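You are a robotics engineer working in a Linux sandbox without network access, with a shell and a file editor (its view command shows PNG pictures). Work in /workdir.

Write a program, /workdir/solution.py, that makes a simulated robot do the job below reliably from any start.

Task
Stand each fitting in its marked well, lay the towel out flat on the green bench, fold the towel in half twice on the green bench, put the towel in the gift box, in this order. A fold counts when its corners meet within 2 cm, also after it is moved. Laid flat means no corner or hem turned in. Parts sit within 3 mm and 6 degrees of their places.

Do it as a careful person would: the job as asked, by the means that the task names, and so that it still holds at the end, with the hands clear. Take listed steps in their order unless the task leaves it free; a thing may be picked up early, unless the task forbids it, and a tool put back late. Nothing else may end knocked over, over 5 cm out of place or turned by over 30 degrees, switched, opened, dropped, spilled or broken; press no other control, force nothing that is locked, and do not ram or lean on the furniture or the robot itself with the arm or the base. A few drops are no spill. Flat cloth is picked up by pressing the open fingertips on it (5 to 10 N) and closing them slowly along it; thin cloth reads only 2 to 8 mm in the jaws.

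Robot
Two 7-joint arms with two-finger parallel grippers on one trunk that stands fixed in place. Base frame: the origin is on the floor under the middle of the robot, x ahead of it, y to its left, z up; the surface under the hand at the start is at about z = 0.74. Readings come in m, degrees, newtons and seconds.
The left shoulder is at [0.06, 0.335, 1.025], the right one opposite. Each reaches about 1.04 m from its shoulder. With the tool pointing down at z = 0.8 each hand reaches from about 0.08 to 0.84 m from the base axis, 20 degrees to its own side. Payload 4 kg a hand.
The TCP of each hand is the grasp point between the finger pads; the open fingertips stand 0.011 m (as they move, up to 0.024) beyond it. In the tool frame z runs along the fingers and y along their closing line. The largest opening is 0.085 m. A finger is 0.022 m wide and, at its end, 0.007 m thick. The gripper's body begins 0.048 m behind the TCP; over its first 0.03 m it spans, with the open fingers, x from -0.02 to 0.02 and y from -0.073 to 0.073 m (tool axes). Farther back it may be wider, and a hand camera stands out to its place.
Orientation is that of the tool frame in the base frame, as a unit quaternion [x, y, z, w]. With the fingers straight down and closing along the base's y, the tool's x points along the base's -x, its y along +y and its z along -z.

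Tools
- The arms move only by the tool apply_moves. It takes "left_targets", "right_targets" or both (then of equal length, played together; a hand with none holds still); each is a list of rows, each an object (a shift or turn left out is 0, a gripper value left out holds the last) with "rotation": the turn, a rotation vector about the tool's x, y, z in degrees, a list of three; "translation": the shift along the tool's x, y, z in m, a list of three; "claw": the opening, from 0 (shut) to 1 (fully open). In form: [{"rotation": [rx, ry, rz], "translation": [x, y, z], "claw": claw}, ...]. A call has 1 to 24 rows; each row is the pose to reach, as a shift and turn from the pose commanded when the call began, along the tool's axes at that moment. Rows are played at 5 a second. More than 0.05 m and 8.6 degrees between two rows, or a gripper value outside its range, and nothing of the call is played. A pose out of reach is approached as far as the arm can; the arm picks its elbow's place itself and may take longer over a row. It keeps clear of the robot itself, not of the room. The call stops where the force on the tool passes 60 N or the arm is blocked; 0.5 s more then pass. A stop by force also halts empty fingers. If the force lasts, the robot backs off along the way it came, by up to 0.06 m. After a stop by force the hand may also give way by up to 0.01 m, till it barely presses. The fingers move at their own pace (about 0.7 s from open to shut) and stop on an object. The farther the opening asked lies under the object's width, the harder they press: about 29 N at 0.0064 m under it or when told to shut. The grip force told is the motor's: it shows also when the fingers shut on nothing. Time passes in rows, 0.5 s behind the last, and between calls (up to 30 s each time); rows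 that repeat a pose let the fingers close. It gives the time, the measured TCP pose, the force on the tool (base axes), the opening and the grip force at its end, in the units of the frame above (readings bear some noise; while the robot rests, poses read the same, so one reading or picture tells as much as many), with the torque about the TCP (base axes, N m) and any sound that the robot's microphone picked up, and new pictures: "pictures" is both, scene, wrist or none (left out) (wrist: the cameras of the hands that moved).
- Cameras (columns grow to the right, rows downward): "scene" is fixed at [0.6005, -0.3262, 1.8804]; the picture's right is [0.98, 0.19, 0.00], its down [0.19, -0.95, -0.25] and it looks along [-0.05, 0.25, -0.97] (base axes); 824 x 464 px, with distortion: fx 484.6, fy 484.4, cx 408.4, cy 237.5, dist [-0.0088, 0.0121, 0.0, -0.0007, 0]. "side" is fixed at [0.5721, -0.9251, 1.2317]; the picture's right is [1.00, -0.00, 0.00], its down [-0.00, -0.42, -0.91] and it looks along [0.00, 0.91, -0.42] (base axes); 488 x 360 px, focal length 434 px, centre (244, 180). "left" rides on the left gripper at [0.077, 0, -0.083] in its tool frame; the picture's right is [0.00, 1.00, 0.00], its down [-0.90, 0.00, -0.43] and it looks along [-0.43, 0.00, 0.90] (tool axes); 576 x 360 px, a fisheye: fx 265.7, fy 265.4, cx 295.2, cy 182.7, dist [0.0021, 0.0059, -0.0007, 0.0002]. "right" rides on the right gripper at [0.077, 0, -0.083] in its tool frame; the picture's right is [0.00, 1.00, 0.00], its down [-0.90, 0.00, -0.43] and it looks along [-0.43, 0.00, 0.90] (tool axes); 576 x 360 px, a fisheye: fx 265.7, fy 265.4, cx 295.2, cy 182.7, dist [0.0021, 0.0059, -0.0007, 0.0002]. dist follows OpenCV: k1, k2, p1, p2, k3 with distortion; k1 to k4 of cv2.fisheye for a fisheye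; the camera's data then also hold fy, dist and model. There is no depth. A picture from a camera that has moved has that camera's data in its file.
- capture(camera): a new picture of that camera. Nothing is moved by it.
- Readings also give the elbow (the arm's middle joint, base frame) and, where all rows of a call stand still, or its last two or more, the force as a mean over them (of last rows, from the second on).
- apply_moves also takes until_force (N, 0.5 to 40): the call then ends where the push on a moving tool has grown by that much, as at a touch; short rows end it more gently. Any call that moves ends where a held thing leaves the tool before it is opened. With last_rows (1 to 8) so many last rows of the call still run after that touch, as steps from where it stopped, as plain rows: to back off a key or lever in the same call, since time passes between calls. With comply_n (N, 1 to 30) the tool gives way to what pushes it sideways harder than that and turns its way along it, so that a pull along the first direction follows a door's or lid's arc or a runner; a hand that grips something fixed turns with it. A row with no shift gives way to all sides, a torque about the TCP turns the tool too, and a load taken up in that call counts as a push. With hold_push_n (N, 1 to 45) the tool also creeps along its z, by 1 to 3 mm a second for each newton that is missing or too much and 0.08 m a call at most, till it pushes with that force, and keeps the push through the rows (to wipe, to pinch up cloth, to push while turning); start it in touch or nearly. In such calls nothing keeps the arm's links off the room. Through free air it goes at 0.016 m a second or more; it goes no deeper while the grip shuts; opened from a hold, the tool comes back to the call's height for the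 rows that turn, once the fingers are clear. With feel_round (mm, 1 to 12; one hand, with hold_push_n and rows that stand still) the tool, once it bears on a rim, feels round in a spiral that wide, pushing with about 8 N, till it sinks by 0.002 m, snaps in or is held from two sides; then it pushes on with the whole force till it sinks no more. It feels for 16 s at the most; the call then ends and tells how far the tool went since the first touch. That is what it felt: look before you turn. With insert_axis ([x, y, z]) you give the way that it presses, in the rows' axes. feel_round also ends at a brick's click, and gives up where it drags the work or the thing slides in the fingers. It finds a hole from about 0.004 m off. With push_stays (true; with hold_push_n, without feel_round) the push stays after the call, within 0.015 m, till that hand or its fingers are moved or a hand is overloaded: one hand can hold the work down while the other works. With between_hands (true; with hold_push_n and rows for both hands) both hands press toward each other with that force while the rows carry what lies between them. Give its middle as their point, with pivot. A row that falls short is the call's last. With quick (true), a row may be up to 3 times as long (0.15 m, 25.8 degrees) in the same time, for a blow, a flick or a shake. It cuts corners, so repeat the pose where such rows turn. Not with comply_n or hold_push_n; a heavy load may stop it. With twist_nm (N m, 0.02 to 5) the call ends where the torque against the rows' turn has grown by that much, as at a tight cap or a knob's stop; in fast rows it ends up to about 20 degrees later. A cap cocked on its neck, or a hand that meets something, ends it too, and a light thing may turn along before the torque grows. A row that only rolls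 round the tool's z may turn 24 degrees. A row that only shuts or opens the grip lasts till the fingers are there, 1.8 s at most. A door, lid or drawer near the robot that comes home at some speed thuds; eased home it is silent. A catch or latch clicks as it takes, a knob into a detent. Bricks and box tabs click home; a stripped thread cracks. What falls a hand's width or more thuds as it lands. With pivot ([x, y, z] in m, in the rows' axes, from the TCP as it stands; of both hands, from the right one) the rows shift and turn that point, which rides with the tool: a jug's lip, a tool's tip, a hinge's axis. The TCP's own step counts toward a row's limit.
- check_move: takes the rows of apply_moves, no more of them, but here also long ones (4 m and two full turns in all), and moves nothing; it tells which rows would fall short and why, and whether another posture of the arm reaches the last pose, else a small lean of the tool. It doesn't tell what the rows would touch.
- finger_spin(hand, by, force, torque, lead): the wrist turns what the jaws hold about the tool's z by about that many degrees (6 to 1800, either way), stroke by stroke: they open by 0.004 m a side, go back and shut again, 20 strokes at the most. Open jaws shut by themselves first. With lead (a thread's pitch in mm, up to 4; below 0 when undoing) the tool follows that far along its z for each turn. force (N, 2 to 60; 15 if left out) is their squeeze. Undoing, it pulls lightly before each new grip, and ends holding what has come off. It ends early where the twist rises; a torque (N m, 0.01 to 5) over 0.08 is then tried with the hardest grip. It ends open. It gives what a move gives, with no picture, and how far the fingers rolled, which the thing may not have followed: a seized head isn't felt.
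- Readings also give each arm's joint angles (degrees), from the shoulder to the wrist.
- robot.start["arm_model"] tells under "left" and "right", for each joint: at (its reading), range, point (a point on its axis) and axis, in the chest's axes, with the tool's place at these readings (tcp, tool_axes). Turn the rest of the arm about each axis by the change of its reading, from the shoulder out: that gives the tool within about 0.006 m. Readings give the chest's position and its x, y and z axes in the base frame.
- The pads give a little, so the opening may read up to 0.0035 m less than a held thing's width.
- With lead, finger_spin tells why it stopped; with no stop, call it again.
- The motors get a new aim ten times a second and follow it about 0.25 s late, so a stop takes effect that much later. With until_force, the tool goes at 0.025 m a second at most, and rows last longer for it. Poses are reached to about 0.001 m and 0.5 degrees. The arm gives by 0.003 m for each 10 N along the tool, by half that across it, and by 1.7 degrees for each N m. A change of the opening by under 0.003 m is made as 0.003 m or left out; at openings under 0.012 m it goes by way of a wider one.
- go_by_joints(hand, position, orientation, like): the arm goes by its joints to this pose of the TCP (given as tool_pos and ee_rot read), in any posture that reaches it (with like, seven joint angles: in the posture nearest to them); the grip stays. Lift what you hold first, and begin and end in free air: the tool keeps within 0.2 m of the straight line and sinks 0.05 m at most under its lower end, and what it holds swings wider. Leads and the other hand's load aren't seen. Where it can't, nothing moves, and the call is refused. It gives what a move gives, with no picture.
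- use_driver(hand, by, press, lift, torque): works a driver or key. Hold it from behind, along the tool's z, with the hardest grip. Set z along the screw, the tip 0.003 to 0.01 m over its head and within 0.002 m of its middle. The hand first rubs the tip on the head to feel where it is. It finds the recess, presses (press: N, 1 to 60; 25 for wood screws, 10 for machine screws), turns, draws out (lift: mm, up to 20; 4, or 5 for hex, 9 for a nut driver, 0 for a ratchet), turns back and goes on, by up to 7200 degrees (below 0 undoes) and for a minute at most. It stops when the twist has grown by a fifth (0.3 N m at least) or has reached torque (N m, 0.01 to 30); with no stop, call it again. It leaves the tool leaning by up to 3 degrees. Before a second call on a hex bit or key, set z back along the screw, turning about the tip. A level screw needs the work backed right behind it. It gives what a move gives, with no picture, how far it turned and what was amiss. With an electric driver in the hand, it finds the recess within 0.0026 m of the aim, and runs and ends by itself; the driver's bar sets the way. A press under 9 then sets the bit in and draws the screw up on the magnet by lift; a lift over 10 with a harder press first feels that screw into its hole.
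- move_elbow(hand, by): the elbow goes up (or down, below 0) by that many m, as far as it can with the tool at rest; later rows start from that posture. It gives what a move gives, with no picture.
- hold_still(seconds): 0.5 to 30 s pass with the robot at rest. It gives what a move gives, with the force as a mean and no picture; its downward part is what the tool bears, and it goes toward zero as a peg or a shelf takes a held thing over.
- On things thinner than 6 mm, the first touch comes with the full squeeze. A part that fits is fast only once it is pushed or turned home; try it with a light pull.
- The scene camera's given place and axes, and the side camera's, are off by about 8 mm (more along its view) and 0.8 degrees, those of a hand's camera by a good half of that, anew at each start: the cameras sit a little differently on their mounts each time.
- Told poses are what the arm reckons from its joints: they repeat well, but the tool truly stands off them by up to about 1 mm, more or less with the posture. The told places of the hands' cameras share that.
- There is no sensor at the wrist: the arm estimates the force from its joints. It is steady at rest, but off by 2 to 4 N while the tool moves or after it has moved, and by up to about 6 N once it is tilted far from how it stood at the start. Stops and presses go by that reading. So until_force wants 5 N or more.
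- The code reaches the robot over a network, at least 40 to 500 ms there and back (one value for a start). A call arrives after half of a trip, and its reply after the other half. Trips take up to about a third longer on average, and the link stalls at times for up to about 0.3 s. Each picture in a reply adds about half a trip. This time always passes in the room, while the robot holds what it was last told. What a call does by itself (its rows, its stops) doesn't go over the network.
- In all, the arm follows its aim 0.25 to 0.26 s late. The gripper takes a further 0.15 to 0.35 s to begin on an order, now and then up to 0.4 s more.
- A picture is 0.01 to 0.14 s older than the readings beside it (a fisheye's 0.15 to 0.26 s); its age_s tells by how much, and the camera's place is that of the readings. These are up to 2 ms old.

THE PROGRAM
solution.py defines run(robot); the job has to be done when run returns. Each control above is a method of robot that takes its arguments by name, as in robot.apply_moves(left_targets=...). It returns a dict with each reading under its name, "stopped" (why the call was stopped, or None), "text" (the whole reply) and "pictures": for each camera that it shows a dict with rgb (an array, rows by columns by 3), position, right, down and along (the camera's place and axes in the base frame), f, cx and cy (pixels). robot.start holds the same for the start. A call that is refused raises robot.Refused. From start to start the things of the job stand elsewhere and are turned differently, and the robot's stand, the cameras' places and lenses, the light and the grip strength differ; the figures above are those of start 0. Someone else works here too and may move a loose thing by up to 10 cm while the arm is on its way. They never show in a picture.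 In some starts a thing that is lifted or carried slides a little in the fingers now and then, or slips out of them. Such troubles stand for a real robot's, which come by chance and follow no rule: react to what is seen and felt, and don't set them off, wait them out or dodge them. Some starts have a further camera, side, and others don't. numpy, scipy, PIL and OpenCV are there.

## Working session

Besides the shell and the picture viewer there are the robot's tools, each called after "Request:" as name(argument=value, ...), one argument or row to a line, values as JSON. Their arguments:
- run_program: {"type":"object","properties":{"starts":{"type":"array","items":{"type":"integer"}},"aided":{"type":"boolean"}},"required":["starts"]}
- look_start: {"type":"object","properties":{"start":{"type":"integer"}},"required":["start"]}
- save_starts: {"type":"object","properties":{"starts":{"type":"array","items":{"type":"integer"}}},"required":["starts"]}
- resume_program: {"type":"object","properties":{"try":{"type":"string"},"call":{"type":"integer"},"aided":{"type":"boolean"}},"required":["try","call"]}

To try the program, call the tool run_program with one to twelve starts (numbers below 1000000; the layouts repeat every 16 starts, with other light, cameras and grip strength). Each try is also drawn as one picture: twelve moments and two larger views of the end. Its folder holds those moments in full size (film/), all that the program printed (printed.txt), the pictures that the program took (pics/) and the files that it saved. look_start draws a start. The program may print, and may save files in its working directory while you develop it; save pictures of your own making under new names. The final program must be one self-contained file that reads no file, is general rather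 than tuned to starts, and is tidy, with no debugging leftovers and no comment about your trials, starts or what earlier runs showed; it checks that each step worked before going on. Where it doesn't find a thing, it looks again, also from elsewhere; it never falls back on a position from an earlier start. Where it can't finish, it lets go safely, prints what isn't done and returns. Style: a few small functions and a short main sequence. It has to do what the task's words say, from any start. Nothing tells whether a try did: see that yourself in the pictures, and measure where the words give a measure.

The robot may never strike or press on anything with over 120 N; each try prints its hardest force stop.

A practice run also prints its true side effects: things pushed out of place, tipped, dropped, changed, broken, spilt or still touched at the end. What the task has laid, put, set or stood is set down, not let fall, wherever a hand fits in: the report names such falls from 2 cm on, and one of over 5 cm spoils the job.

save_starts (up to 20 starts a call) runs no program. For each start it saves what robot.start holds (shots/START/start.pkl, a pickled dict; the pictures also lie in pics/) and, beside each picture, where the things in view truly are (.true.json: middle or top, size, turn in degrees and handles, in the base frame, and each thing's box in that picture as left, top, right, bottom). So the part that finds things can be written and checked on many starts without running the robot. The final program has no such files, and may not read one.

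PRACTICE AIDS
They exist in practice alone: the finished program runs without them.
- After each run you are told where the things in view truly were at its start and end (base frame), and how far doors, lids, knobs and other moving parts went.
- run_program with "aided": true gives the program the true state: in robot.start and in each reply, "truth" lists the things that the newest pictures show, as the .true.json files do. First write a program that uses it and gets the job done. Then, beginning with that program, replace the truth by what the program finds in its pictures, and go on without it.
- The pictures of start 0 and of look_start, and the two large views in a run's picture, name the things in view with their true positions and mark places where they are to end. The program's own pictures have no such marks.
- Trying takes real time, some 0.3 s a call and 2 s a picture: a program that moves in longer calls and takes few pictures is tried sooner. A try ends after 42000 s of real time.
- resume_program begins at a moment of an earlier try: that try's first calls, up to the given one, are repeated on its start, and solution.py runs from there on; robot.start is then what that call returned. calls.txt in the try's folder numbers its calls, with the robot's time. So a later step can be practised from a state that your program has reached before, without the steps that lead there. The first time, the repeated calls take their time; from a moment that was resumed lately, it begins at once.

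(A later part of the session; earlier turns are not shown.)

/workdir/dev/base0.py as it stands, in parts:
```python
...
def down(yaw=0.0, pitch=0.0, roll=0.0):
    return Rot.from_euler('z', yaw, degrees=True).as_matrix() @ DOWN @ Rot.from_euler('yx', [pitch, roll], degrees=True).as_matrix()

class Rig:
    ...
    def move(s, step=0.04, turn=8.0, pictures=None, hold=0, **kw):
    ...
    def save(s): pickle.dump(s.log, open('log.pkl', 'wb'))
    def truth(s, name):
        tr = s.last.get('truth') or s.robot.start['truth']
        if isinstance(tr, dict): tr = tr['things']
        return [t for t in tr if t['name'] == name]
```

View /workdir/runs/002_start0/film.png

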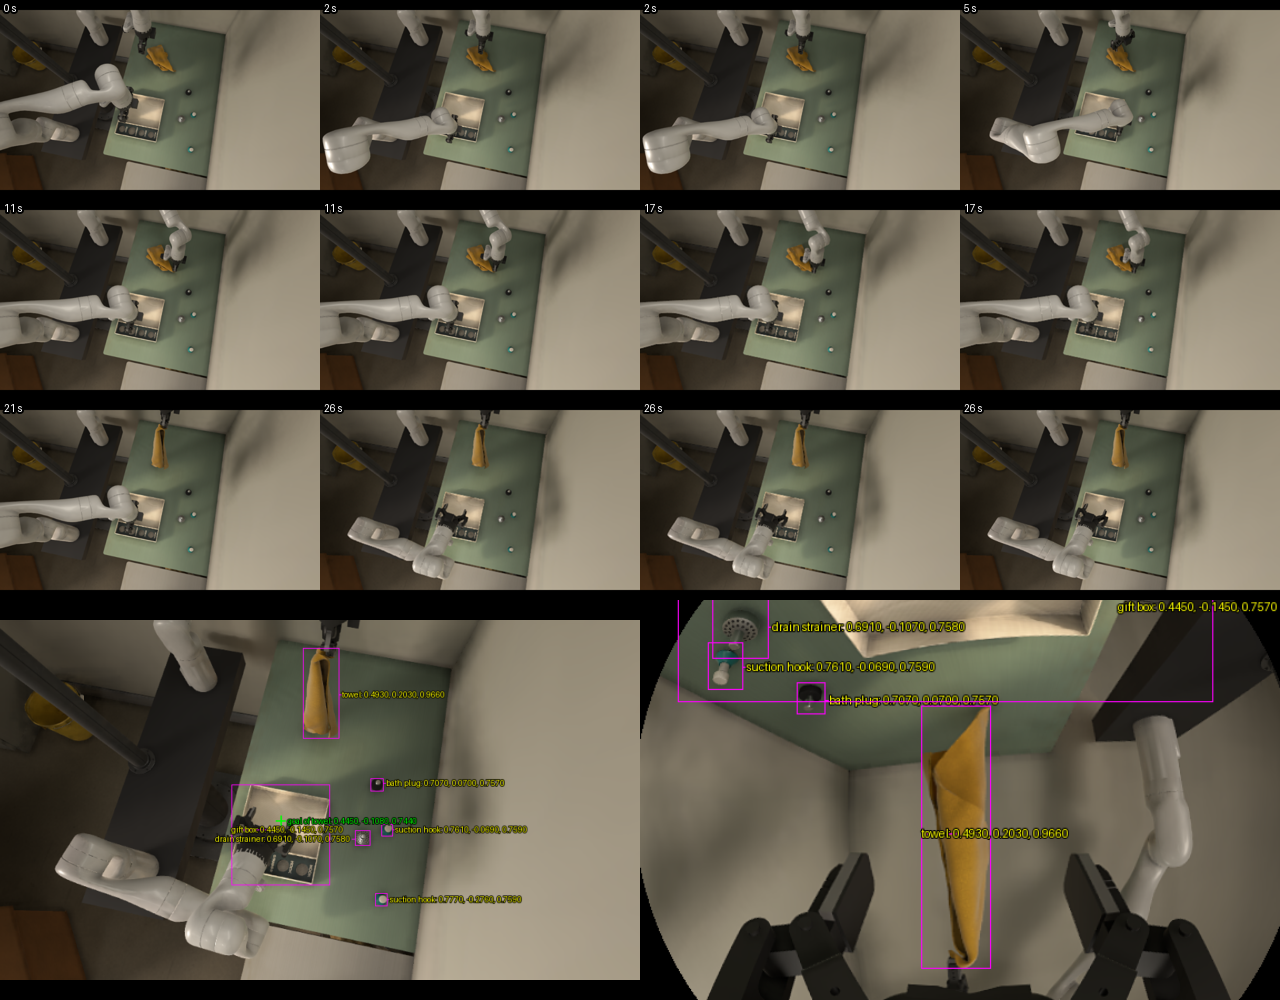

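```bash
cd /workdir; cat > dev/mont.py <<'EOF'
import sys,cv2,numpy as np,os
# usage: mont.py out cols scale files...
out,cols,sc=sys.argv[1],int(sys.argv[2]),float(sys.argv[3])
ims=[]
for f in sys.argv[4:]:
    i=cv2.imread(f); i=cv2.resize(i,None,fx=sc,fy=sc,interpolation=cv2.INTER_CUBIC if sc>1 else cv2.INTER_AREA)
    cv2.putText(i,os.path.basename(f)[:-4],(3,14),0,0.45,(255,255,255),1); ims.append(i)
h=max(i.shape[0] for i in ims); w=max(i.shape[1] for i in ims)
M=np.zeros((h*((len(ims)+cols-1)//cols),w*cols,3),np.uint8)
for k,i in enumerate(ims): M[k//cols*h:k//cols*h+i.shape[0],k%cols*w:k%cols*w+i.shape[1]]=i
cv2.imwrite(out,M)
EOF
cd runs/002_start0/pics; python3 /workdir/dev/mont.py /tmp/a.png 2 1.5 001_right.png 001_left.png 002_right.png 003_right.png 004_left.png 006_left.png; grep -A12 "clock: 5.0" ../printed.txt; python3 -c "
import pickle
for L in pickle.load(open('../log.pkl','rb')): print(L['left_joint angles'],L['left_elbow'],L['right_joint angles'],L['right_elbow'])"
```

```text
[-10.6, 29.1, -28.7, 96.9, 15.8, 58.1, 156.6] [0.2569, 0.3732, 1.394] [-14.0, 31.3, -38.3, 112.0, 26.7, 45.7, 140.8] [0.2669, -0.3891, 1.386]
[-30.8, 45.3, -70.5, 96.1, 45.3, 72.1, 175.7] [0.308, 0.4891, 1.3249] [-2.0, 48.2, -34.4, 82.0, 29.5, 58.9, 141.3] [0.371, -0.3472, 1.3079]
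[-30.8, 45.3, -70.3, 96.1, 45.2, 72.1, 175.7] [0.308, 0.4891, 1.3249] [43.5, 40.9, 11.3, 102.6, 56.9, 15.2, 90.6] [0.264, -0.144, 1.342]
[-12.7, 58.6, -51.1, 81.8, 48.5, 62.9, 132.5] [0.4061, 0.416, 1.2481] [-4.7, 19.3, -31.0, 95.1, 10.5, 68.4, 151.2] [0.1949, -0.3469, 1.4229]
[-11.9, 61.0, -49.1, 83.3, 50.5, 59.1, 130.9] [0.416, 0.4131, 1.2329] [-4.7, 19.3, -31.0, 95.1, 10.5, 68.4, 151.2] [0.1949, -0.3469, 1.4229]
[-12.0, 60.9, -49.2, 83.4, 50.5, 59.0, 130.9] [0.416, 0.4141, 1.2338] [-4.7, 19.3, -31.0, 95.1, 10.5, 68.4, 151.2] [0.1949, -0.3469, 1.4229]
[-6.5, 34.5, -60.8, 42.9, 32.8, 114.8, 145.8] [0.291, 0.3649, 1.3751] [-4.7, 19.3, -31.0, 95.1, 10.5, 68.4, 151.2] [0.1949, -0.3469, 1.4229]
[-6.5, 34.5, -60.8, 42.9, 32.8, 114.8, 145.8] [0.291, 0.3649, 1.3751] [-13.5, 113.4, -173.4, 115.0, 83.0, 117.5, 175.2] [0.4319, -0.4379, 0.8589]
```

View /tmp/a.png

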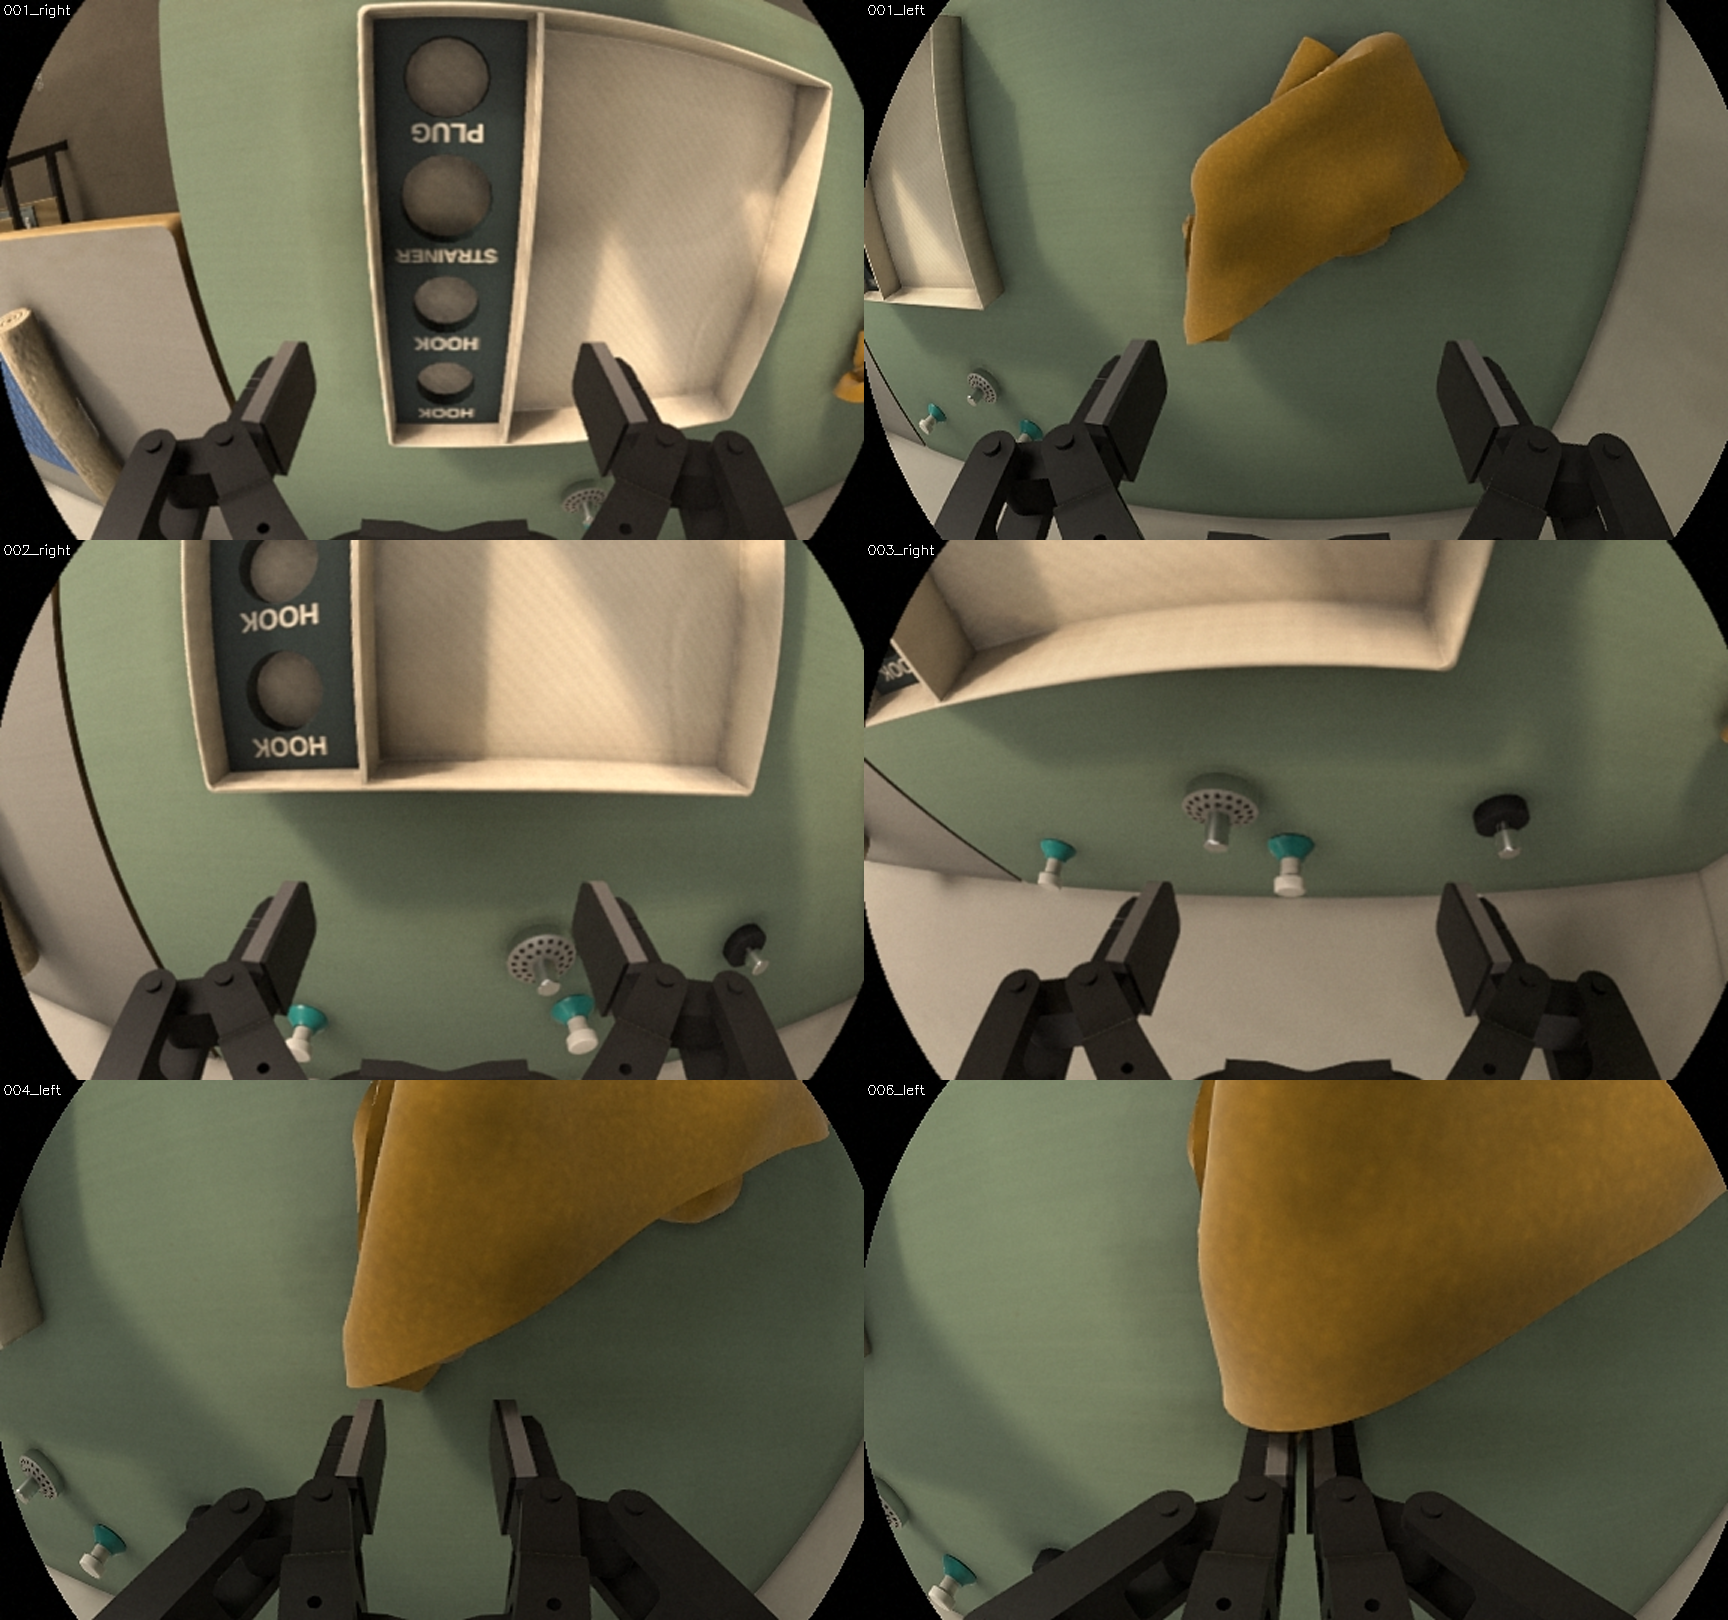

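```bash
cd /workdir; which gcc g++ cc clang; pip list 2>/dev/null | head -40; cat >> dev/base0.py <<'EOF'

def aim(heading=0.0, tilt=0.0):
    return Rot.from_euler('ZY', [heading, -tilt], degrees=True).as_matrix() @ np.diag([1.0, -1.0, -1.0])
EOF
cat > dev/e2.py <<'EOF'
def run(robot):
    g = Rig(robot)
    B = np.array([t for t in g.truth('gift box') if 'centre' in t][0]['centre']); B[2] = 0.74
    W = B + [0, -0.093, 0]
    def J(): print('   J', g.last['left_joint angles'], g.last['left_elbow'], g.last['right_joint angles'], g.last['right_elbow'])
    g.move(left=[(None, down(90)), ([0.45, 0.25, 1.05], aim(0, 25))], right=[(None, down(-90)), ([0.5, -0.15, 1.05], aim(0, 25))], hold=2, pictures='both'); J()
    g.move(right=(W + [-0.03, 0, 0.13], aim(0, 25)), hold=2, pictures='wrist'); J()
    g.move(right=(W + [0.0, -0.03, 0.13], aim(70, 10)), hold=2, pictures='wrist'); J()
    g.move(right=(W + [0.0, 0.03, 0.13], aim(-70, 0)), hold=2, pictures='wrist'); J()
    g.move(right=(W + [0.0, 0.0, 0.25], aim(0, 10)), hold=2, pictures='wrist'); J()
    for t in robot.start['truth']:
        if t['name'] in ('bath plug', 'drain strainer', 'suction hook'):
            c = np.array(t['centre'])
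            hd = np.degrees(np.arctan2(c[1] + 0.335, c[0] - 0.06))
            g.move(right=([c[0], c[1], 0.83], aim(hd, 25)), hold=2, pictures='wrist'); J()
    g.move(right=([0.45, -0.35, 1.05], aim(0, 25)), left=(W + [0, 0.03, 0.15], aim(-60, 25)), hold=2, pictures='wrist'); J()
    g.move(left=(W + [0, 0.0, 0.15], aim(0, 10)), hold=2, pictures='wrist'); J()
    for p, R in [(B + [0.1, 0.5, 0.12], aim(0, 20)), (B + [-0.1, 0.5, 0.12], aim(0, 20)), (B + [0.25, 0.45, 0.12], aim(0, 20)), (B + [0.1, 0.3, 0.55], aim(0, 20)), (B + [0.1, 0.3, 0.12], aim(90, 0)), (B + [0.1, 0.3, 0.12], aim(-90, 0)), (B + [0.1, 0.3, 0.12], aim(0, 0))]:
        g.move(left=(p, R)); J()
    g.last = robot.move_elbow(hand='left', by=0.1); J(); print(g.last['text'][-300:])
    g.move(left=(B + [0.1, 0.5, 0.12], aim(0, 20))); J()
    g.move(left=(B + [0.1, 0.3, 0.12], aim(0, 0))); J()
    g.save()
EOF
cat dev/base0.py dev/e2.py > solution.py
```

```text
which: no gcc in (/usr/local/sbin:/usr/local/bin:/usr/sbin:/usr/bin:/sbin:/bin)
which: no g++ in (/usr/local/sbin:/usr/local/bin:/usr/sbin:/usr/bin:/sbin:/bin)
which: no cc in (/usr/local/sbin:/usr/local/bin:/usr/sbin:/usr/bin:/sbin:/bin)
which: no clang in (/usr/local/sbin:/usr/local/bin:/usr/sbin:/usr/bin:/sbin:/bin)
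```

Request:
run_program(
  starts=[7,2,14,5],
  aided=true,
)

```text
start 7: the program ran to its end; ended at 62 s after 22 calls; force stops 0; side effects: none; picture: runs/003_start7/film.png
truly, at the start (base frame, m): bath plug middle [0.589, 0.092, 0.757], turned 49.0 degrees; drain strainer middle [0.712, -0.037, 0.758], turned -49.0 degrees; suction hook middle [0.669, 0.057, 0.759], turned 3.0 degrees; suction hook middle [0.709, -0.173, 0.759], turned 51.0 degrees; towel middle [0.505, 0.227, 0.766], its own corners [[0.466, 0.329, 0.752], [0.51, 0.259, 0.745], [0.649, 0.183, 0.75], [0.473, 0.296, 0.779]], 22% lying open; green bench top [0.635, 0.12, 0.74], turned -90.0 degrees; gift box top [0.495, -0.058, 0.744], turned -90.0 degrees; gift box middle [0.495, -0.095, 0.757], turned -90.0 degrees
truly, at the end (base frame, m): bath plug middle [0.589, 0.092, 0.757], turned 49.0 degrees; drain strainer middle [0.712, -0.037, 0.758], turned -49.0 degrees; suction hook middle [0.669, 0.057, 0.759], turned 3.0 degrees; suction hook middle [0.709, -0.173, 0.759], turned 51.0 degrees; towel middle [0.505, 0.227, 0.766], its own corners [[0.466, 0.329, 0.752], [0.51, 0.259, 0.745], [0.649, 0.183, 0.75], [0.473, 0.296, 0.779]], 22% lying open; green bench top [0.635, 0.12, 0.74], turned -90.0 degrees; gift box top [0.495, -0.058, 0.744], turned -90.0 degrees; gift box middle [0.495, -0.095, 0.757], turned -90.0 degrees; banded plush roll middle [0.685, -0.6, 0.767], turned 0.0 degrees
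 J [-42.6, 16.7, -29.3, 139.3, 23.3, 7.0, -7.0] [0.143, 0.4148, 1.4291] [-47.6, -4.6, -38.8, 114.6, -9.2, 44.5, 13.2] [0.0299, -0.307, 1.4439]
move clk 42.8 real 3.8 l:[0.745, 0.3552, 0.8596] w0.0853 F[-1.3, -0.5, 0.4] r:[0.4504, -0.35, 1.0504] w0.0853 F[1.3, -1.2, 0.8] 
   J [-14.3, 49.8, -23.1, 72.5, 25.3, 42.2, -14.4] [0.369, 0.414, 1.2981] [-47.5, -4.6, -38.8, 114.6, -9.2, 44.5, 13.2] [0.0291, -0.3071, 1.444]
move clk 45.8 real 4.5 l:[0.5951, 0.2051, 1.2899] w0.0853 F[-1.8, 0.4, -0.6] r:[0.4504, -0.3499, 1.0505] w0.0853 F[1.8, -0.7, 1.2] 
   J [8.1, 28.4, -25.6, 27.5, 22.4, 106.9, -19.0] [0.256, 0.308, 1.396] [-47.5, -4.6, -38.8, 114.6, -9.2, 44.5, 13.2] [0.0291, -0.3071, 1.444]
move clk 48.8 real 5.1 l:[0.5949, 0.2065, 0.8595] w0.0853 F[-1.0, 1.1, 0.6] r:[0.4505, -0.3501, 1.0504] w0.0853 F[1.5, -1.1, 0.8] 
   J [9.0, 42.7, -7.2, 79.7, 6.1, 58.1, -107.4] [0.3421, 0.2912, 1.335] [-47.5, -4.6, -38.8, 114.6, -9.2, 44.5, 13.2] [0.0291, -0.3071, 1.444]
move clk 54.1 real 7.1 l:[0.5945, 0.2051, 0.8606] w0.0853 F[0.4, 1.0, 1.2] r:[0.4504, -0.3501, 1.0504] w0.0853 F[1.5, -1.5, 0.8] 
   J [-12.4, 53.0, -51.2, 78.4, 41.8, 68.4, 47.4] [0.384, 0.4091, 1.2821] [-47.5, -4.6, -38.8, 114.6, -9.2, 44.5, 13.2] [0.03, -0.3069, 1.444]
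move clk 57.1 real 4.7 l:[0.5952, 0.2053, 0.8602] w0.0853 F[-1.3, 1.5, 0.4] r:[0.4504, -0.3501, 1.0504] w0.0853 F[1.5, -1.7, 0.3] 
   J [-3.7, 46.4, -30.8, 78.9, 24.7, 61.4, -31.5] [0.3607, 0.356, 1.317] [-47.5, -4.6, -38.8, 114.6, -9.2, 44.5, 13.2] [0.03, -0.3069, 1.444]
   J [6.4, 43.0, -11.6, 79.5, 8.9, 58.3, -19.8] [0.345, 0.3038, 1.3329] [-47.5, -4.6, -38.8, 114.6, -9.3, 44.5, 13.2] [0.029, -0.307, 1.4441]
1.8, -1.3, 0.1]
right_moment: [-0.16, 0.16, -0.26]
right_width: 0.0853
right_grip_force: 0.1
right_joint angles: [-47.5, -4.6, -38.8, 114.6, -9.3, 44.5, 13.2]
right_elbow: [0.029, -0.307, 1.4441]
chest position: [0.0001, 0.0001, 1.0248]
chest axes: [[1.0, 0.0, 0.0], [0.0, 1.0, 0.0], [0.0, 0.0, 1.0]]
move clk 60.3 real 2.2 l:[0.5965, 0.405, 0.8611] w0.0853 F[-0.2, 1.1, 0.2] r:[0.4505, -0.3502, 1.0503] w0.0853 F[1.6, -0.6, 0.1] 
   J [-19.7, 32.9, -13.9, 105.0, 10.8, 23.0, 0.4] [0.2721, 0.412, 1.3791] [-47.5, -4.6, -38.7, 114.6, -9.3, 44.5, 13.3] [0.03, -0.307, 1.4441]
move clk 62.1 real 3.1 l:[0.5948, 0.2045, 0.8589] w0.0853 F[-0.3, 1.6, 1.0] r:[0.4502, -0.3505, 1.0504] w0.0853 F[0.6, 0.1, 0.0] 
   J [7.7, 43.3, -9.8, 78.8, 8.0, 59.1, -19.0] [0.3459, 0.2969, 1.3321] [-47.5, -4.6, -38.7, 114.7, -9.3, 44.5, 13.3] [0.029, -0.307, 1.4441]

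start 2: the program ran to its end; ended at 54 s after 22 calls; force stops 0; side effects: none; picture: runs/003_start2/film.png
truly, at the start (base frame, m): bath plug middle [0.523, -0.317, 0.757], turned 5.0 degrees; drain strainer middle [0.533, -0.138, 0.758], turned -120.0 degrees; suction hook middle [0.539, -0.009, 0.759], turned 90.0 degrees; suction hook middle [0.602, -0.302, 0.759], turned 143.0 degrees; towel middle [0.356, 0.125, 0.768], its own corners [[0.334, 0.23, 0.743], [0.366, 0.154, 0.743], [0.461, 0.036, 0.743], [0.37, 0.212, 0.75]], 19% lying open; green bench top [0.485, 0.02, 0.74], turned -90.0 degrees; gift box top [0.345, -0.158, 0.744], turned -90.0 degrees; gift box middle [0.345, -0.195, 0.757], turned -90.0 degrees
truly, at the end (base frame, m): bath plug middle [0.523, -0.317, 0.757], turned 5.0 degrees; drain strainer middle [0.533, -0.138, 0.758], turned -120.0 degrees; suction hook middle [0.539, -0.009, 0.759], turned 90.0 degrees; suction hook middle [0.602, -0.302, 0.759], turned 143.0 degrees; towel middle [0.356, 0.125, 0.768], its own corners [[0.334, 0.23, 0.743], [0.366, 0.154, 0.743], [0.461, 0.036, 0.743], [0.37, 0.212, 0.75]], 19% lying open; green bench top [0.485, 0.02, 0.74], turned -90.0 degrees; gift box top [0.345, -0.158, 0.744], turned -90.0 degrees; gift box middle [0.345, -0.195, 0.757], turned -90.0 degrees
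 [0.1402, 0.3359, 1.4381] [-20.9, -4.2, -14.9, 115.2, -5.3, 44.2, 8.8] [0.0281, -0.3241, 1.4439]
move clk 39.0 real 3.7 l:[0.5956, 0.2551, 0.8596] w0.0852 F[-0.9, -1.2, 0.9] r:[0.45, -0.3488, 1.0503] w0.0852 F[-2.4, -0.3, -1.5] 
   J [-4.6, 34.0, -20.5, 104.7, 33.7, 26.8, -38.9] [0.2918, 0.354, 1.3751] [-20.9, -4.2, -14.9, 115.2, -5.3, 44.2, 8.8] [0.0281, -0.3241, 1.4439]
move clk 42.9 real 5.9 l:[0.4462, 0.1038, 1.2898] w0.0852 F[-3.1, -1.5, 1.0] r:[0.45, -0.3487, 1.0502] w0.0852 F[-1.3, 0.3, -0.8] 
   J [15.4, 14.0, -36.7, 50.7, 24.3, 103.5, -41.6] [0.1558, 0.3101, 1.434] [-20.8, -4.2, -14.9, 115.2, -5.3, 44.2, 8.7] [0.0281, -0.3241, 1.4439]
move clk 45.9 real 5.1 l:[0.4456, 0.105, 0.8597] w0.0852 F[-0.9, 1.1, 0.1] r:[0.45, -0.3489, 1.0502] w0.0852 F[-1.2, -1.6, -0.7] 
   J [16.9, 33.0, -19.4, 101.6, 14.0, 47.9, -133.1] [0.279, 0.2692, 1.379] [-20.8, -4.2, -14.9, 115.2, -5.3, 44.2, 8.8] [0.0281, -0.3241, 1.4439]
move clk 51.2 real 7.9 l:[0.4438, 0.1056, 0.8605] w0.0852 F[-0.5, -0.5, 1.5] r:[0.4501, -0.3488, 1.0501] w0.0852 F[-1.1, -1.0, 0.4] 
   J [70.4, 88.4, 118.9, 104.4, -80.8, 117.2, -175.4] [0.2149, -0.061, 1.031] [-20.9, -4.2, -14.9, 115.2, -5.3, 44.2, 8.8] [0.0281, -0.3241, 1.4439]
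move clk 52.0 real 1.8 l:[0.4441, 0.1069, 0.8604] w0.0852 F[0.1, 0.3, 1.7] r:[0.4501, -0.3489, 1.0501] w0.0852 F[-1.0, -1.0, 0.5] 
   J [70.3, 88.4, 118.8, 104.4, -80.7, 117.2, -175.3] [0.2159, -0.061, 1.031] [-20.9, -4.2, -14.9, 115.2, -5.3, 44.2, 8.8] [0.0281, -0.3241, 1.4439]
   J [70.3, 88.4, 118.8, 104.4, -80.7, 117.2, -175.3] [0.2159, -0.061, 1.031] [-20.9, -4.2, -14.9, 115.2, -5.3, 44.2, 8.8] [0.0281, -0.3241, 1.4439]
 [-1.0, -1.0, 0.4]
right_moment: [0.05, -0.29, -0.03]
right_width: 0.0852
right_grip_force: 0.1
right_joint angles: [-20.9, -4.2, -14.9, 115.2, -5.3, 44.2, 8.8]
right_elbow: [0.0281, -0.3241, 1.4439]
chest position: [-0.0, -0.0, 1.0247]
chest axes: [[1.0, 0.0, 0.0], [0.0, 1.0, 0.0], [0.0, 0.0, 1.0]]
move clk 53.7 real 1.2 l:[0.4435, 0.1088, 0.8606] w0.0852 F[0.0, 0.3, 1.0] r:[0.4501, -0.3489, 1.0501] w0.0852 F[-0.6, -0.4, 0.3] 
   J [69.9, 88.2, 118.7, 104.8, -80.7, 117.3, -175.5] [0.2178, -0.06, 1.033] [-20.8, -4.2, -14.9, 115.2, -5.3, 44.2, 8.8] [0.0281, -0.3241, 1.4439]
move clk 54.5 real 1.2 l:[0.4428, 0.1101, 0.8607] w0.0852 F[-0.4, -0.3, 1.0] r:[0.4501, -0.3488, 1.0501] w0.0852 F[-0.7, -0.2, 0.3] 
   J [69.9, 88.1, 118.7, 105.1, -80.5, 117.2, -175.3] [0.2178, -0.06, 1.033] [-20.9, -4.2, -14.9, 115.2, -5.3, 44.2, 8.8] [0.0281, -0.3241, 1.4439]

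start 14: the program ran to its end; ended at 58 s after 22 calls; force stops 0; side effects: none; picture: runs/003_start14/film.png
truly, at the start (base frame, m): bath plug middle [0.636, -0.016, 0.757], turned -62.0 degrees; drain strainer middle [0.807, -0.262, 0.758], turned 7.0 degrees; suction hook middle [0.719, -0.023, 0.759], turned 145.0 degrees; suction hook middle [0.685, -0.107, 0.759], turned 148.0 degrees; towel middle [0.527, 0.107, 0.766], its own corners [[0.449, 0.195, 0.754], [0.541, 0.142, 0.743], [0.653, 0.102, 0.743], [0.497, 0.196, 0.756]], 20% lying open; green bench top [0.635, 0.02, 0.74], turned -90.0 degrees; gift box top [0.495, -0.158, 0.744], turned -90.0 degrees; gift box middle [0.495, -0.195, 0.757], turned -90.0 degrees
truly, at the end (base frame, m): bath plug middle [0.636, -0.016, 0.757], turned -62.0 degrees; drain strainer middle [0.807, -0.262, 0.758], turned 7.0 degrees; suction hook middle [0.719, -0.023, 0.759], turned 145.0 degrees; suction hook middle [0.685, -0.107, 0.759], turned 148.0 degrees; towel middle [0.527, 0.107, 0.766], its own corners [[0.449, 0.195, 0.754], [0.541, 0.142, 0.743], [0.653, 0.102, 0.743], [0.497, 0.196, 0.756]], 20% lying open; green bench top [0.635, 0.02, 0.74], turned -90.0 degrees; gift box top [0.495, -0.158, 0.744], turned -90.0 degrees; gift box middle [0.495, -0.195, 0.757], turned -90.0 degrees
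 28.6, 6.3, -34.4] [0.156, 0.3309, 1.434] [-51.4, -5.1, -42.5, 114.6, -9.7, 44.7, 13.4] [0.0288, -0.3019, 1.444]
move clk 43.0 real 3.2 l:[0.7448, 0.2542, 0.8583] w0.0853 F[1.8, 0.9, -0.9] r:[0.4494, -0.3483, 1.0509] w0.0853 F[1.2, 0.3, 0.9] 
   J [-0.8, 49.4, -16.4, 71.4, 22.8, 42.6, -22.4] [0.3779, 0.34, 1.3] [-51.4, -5.1, -42.5, 114.6, -9.7, 44.7, 13.4] [0.028, -0.302, 1.4439]
move clk 46.6 real 5.3 l:[0.5939, 0.1064, 1.2887] w0.0853 F[1.5, -0.4, -1.9] r:[0.4495, -0.3484, 1.0509] w0.0853 F[2.9, 0.8, -0.1] 
   J [26.8, 39.5, -13.4, 4.2, 23.0, 118.0, -21.7] [0.3001, 0.215, 1.3509] [-51.4, -5.1, -42.5, 114.6, -9.7, 44.7, 13.4] [0.028, -0.302, 1.4439]
move clk 50.1 real 5.7 l:[0.5962, 0.1044, 0.8594] w0.0853 F[4.0, 0.8, -1.0] r:[0.4495, -0.3483, 1.0509] w0.0853 F[2.3, 1.5, -0.2] 
   J [25.1, 46.1, 4.8, 72.0, -3.9, 61.9, -110.2] [0.337, 0.2061, 1.3159] [-51.4, -5.1, -42.5, 114.6, -9.7, 44.7, 13.4] [0.0291, -0.302, 1.4439]
move clk 54.1 real 5.6 l:[0.5953, 0.1042, 0.8607] w0.0853 F[2.4, -0.6, 0.2] r:[0.4495, -0.3483, 1.051] w0.0853 F[1.7, 0.9, 0.8] 
   J [54.9, 79.9, 103.3, 73.5, -83.9, 105.5, -175.4] [0.3099, -0.0019, 1.0919] [-51.4, -5.1, -42.5, 114.6, -9.7, 44.7, 13.4] [0.0291, -0.302, 1.4439]
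move clk 54.9 real 1.8 l:[0.5954, 0.1046, 0.8605] w0.0853 F[2.6, -1.0, -0.5] r:[0.4495, -0.3483, 1.0509] w0.0853 F[1.8, 0.9, 0.8] 
   J [54.9, 79.9, 103.2, 73.6, -83.8, 105.4, -175.2] [0.31, -0.0019, 1.0929] [-51.4, -5.1, -42.5, 114.6, -9.7, 44.7, 13.4] [0.0291, -0.302, 1.4439]
   J [54.9, 79.9, 103.2, 73.6, -83.8, 105.4, -175.2] [0.31, -0.0019, 1.0929] [-51.4, -5.1, -42.5, 114.6, -9.7, 44.7, 13.4] [0.0291, -0.302, 1.4439]
rce: [1.8, 0.8, 0.9]
right_moment: [-0.26, 0.57, 0.2]
right_width: 0.0853
right_grip_force: 0.1
right_joint angles: [-51.4, -5.1, -42.5, 114.6, -9.7, 44.7, 13.4]
right_elbow: [0.0291, -0.302, 1.4439]
chest position: [-0.0, -0.0, 1.0246]
chest axes: [[1.0, 0.0, 0.0], [0.0, 1.0, 0.0], [0.0, 0.0, 1.0]]
move clk 56.7 real 1.3 l:[0.5949, 0.1059, 0.8603] w0.0853 F[2.8, -0.6, 1.0] r:[0.4495, -0.3483, 1.0509] w0.0853 F[1.4, 1.1, 0.6] 
   J [54.2, 82.5, 107.7, 73.8, -87.6, 109.0, -175.4] [0.3149, -0.0011, 1.0741] [-51.4, -5.1, -42.5, 114.6, -9.7, 44.7, 13.4] [0.0291, -0.302, 1.4439]
move clk 57.5 real 1.3 l:[0.5951, 0.1057, 0.8599] w0.0853 F[2.9, 0.1, 0.8] r:[0.4495, -0.3483, 1.0509] w0.0853 F[1.5, 1.0, 0.5] 
   J [54.2, 82.5, 107.6, 73.8, -87.6, 108.9, -175.4] [0.3152, -0.0009, 1.0731] [-51.4, -5.1, -42.5, 114.6, -9.7, 44.7, 13.4] [0.0291, -0.302, 1.4439]

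start 5: the program ran to its end; ended at 70 s after 22 calls; force stops 0; side effects: none; picture: runs/003_start5/film.png
truly, at the start (base frame, m): bath plug middle [0.57, -0.116, 0.757], turned 45.0 degrees; drain strainer middle [0.643, -0.358, 0.758], turned -65.0 degrees; suction hook middle [0.676, -0.072, 0.759], turned -123.0 degrees; suction hook middle [0.585, -0.293, 0.759], turned 91.0 degrees; towel middle [0.423, 0.106, 0.763], its own corners [[0.371, 0.215, 0.755], [0.428, 0.147, 0.745], [0.566, 0.056, 0.748], [0.399, 0.171, 0.783]], 24% lying open; green bench top [0.485, 0.02, 0.74], turned -90.0 degrees; gift box top [0.345, -0.158, 0.744], turned -90.0 degrees; gift box middle [0.345, -0.195, 0.757], turned -90.0 degrees
truly, at the end (base frame, m): bath plug middle [0.57, -0.116, 0.757], turned 45.0 degrees; drain strainer middle [0.643, -0.358, 0.758], turned -65.0 degrees; suction hook middle [0.676, -0.072, 0.759], turned -123.0 degrees; suction hook middle [0.585, -0.293, 0.759], turned 91.0 degrees; towel middle [0.423, 0.106, 0.763], its own corners [[0.371, 0.215, 0.755], [0.428, 0.147, 0.745], [0.566, 0.056, 0.748], [0.399, 0.171, 0.783]], 24% lying open; green bench top [0.485, 0.02, 0.74], turned -90.0 degrees; gift box top [0.345, -0.158, 0.744], turned -90.0 degrees; gift box middle [0.345, -0.195, 0.757], turned -90.0 degrees
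[-23.4, 13.8, -35.3, 144.7, 70.1, 11.8, -77.6] [0.146, 0.375, 1.4338] [-19.9, -4.2, -13.9, 115.2, -5.0, 44.1, 8.8] [0.0279, -0.324, 1.444]
move clk 48.0 real 3.5 l:[0.5948, 0.2542, 0.86] w0.0851 F[0.7, -0.4, 1.6] r:[0.4502, -0.3501, 1.05] w0.0851 F[-2.9, 0.3, 1.3] 
   J [-18.3, 39.9, -43.2, 104.1, 56.8, 36.9, -57.8] [0.3109, 0.421, 1.35] [-19.9, -4.2, -13.9, 115.3, -5.0, 44.1, 8.8] [0.0279, -0.324, 1.444]
move clk 51.2 real 4.3 l:[0.4429, 0.1039, 1.2896] w0.0851 F[0.5, 0.7, -2.4] r:[0.4503, -0.35, 1.0501] w0.0851 F[-2.9, -0.2, 1.1] 
   J [2.7, 17.9, -62.9, 51.6, 35.7, 106.3, -48.6] [0.1841, 0.333, 1.427] [-19.9, -4.2, -13.9, 115.2, -4.9, 44.1, 8.7] [0.0279, -0.324, 1.444]
move clk 54.4 real 4.6 l:[0.4447, 0.1058, 0.8596] w0.0851 F[0.8, -0.2, -0.9] r:[0.4502, -0.3501, 1.05] w0.0851 F[-2.4, 0.4, 1.6] 
   J [7.0, 36.2, -35.1, 101.6, 26.3, 50.5, -143.7] [0.3039, 0.3059, 1.3668] [-19.9, -4.2, -13.9, 115.2, -5.0, 44.1, 8.8] [0.0279, -0.324, 1.444]
move clk 59.7 real 7.3 l:[0.4453, 0.105, 0.8605] w0.0851 F[-0.5, -0.5, -0.8] r:[0.4502, -0.35, 1.0501] w0.0851 F[-2.5, -0.3, 1.6] 
   J [-10.7, 57.7, -76.8, 100.5, 59.1, 73.2, 8.7] [0.4041, 0.4052, 1.255] [-19.9, -4.2, -13.9, 115.2, -5.0, 44.1, 8.8] [0.0279, -0.324, 1.444]
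move clk 62.9 real 4.8 l:[0.4452, 0.1053, 0.8597] w0.0851 F[-1.9, 1.9, -1.6] r:[0.4502, -0.3501, 1.0501] w0.0851 F[-2.5, -0.3, 1.9] 
   J [-5.4, 46.1, -59.0, 100.7, 45.0, 60.4, -70.1] [0.3571, 0.3669, 1.32] [-19.8, -4.2, -13.9, 115.2, -5.0, 44.1, 8.8] [0.0279, -0.324, 1.444]
   J [13.0, 34.0, -25.2, 101.3, 18.2, 48.8, -46.7] [0.2891, 0.283, 1.3751] [-19.9, -4.2, -13.9, 115.2, -5.0, 44.1, 8.8] [0.0279, -0.324, 1.444]
e: [-2.5, -0.2, 1.6]
right_moment: [0.07, -0.49, 0.08]
right_width: 0.0851
right_grip_force: 0.0
right_joint angles: [-19.9, -4.2, -13.9, 115.2, -5.0, 44.1, 8.8]
right_elbow: [0.0279, -0.324, 1.444]
chest position: [0.0001, 0.0, 1.0249]
chest axes: [[1.0, 0.0, 0.0], [0.0, 1.0, 0.0], [0.0, 0.0, 1.0]]
move clk 67.5 real 3.9 l:[0.446, 0.3043, 0.8612] w0.0851 F[-1.3, -2.7, -0.9] r:[0.4502, -0.3501, 1.0501] w0.0851 F[-2.1, -0.1, 1.5] 
   J [-5.1, 18.3, -12.7, 132.6, 33.4, 11.5, -37.9] [0.19, 0.3473, 1.425] [-19.8, -4.2, -13.9, 115.2, -5.0, 44.1, 8.8] [0.0279, -0.324, 1.444]
move clk 70.0 real 3.5 l:[0.4445, 0.1065, 0.8597] w0.0851 F[0.8, -1.2, -0.7] r:[0.4503, -0.35, 1.0501] w0.0851 F[-2.0, -0.4, 1.5] 
   J [13.3, 33.5, -24.7, 102.1, 18.1, 48.0, -46.6] [0.285, 0.2829, 1.377] [-19.8, -4.2, -13.9, 115.2, -5.0, 44.1, 8.8] [0.0279, -0.324, 1.444]
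```

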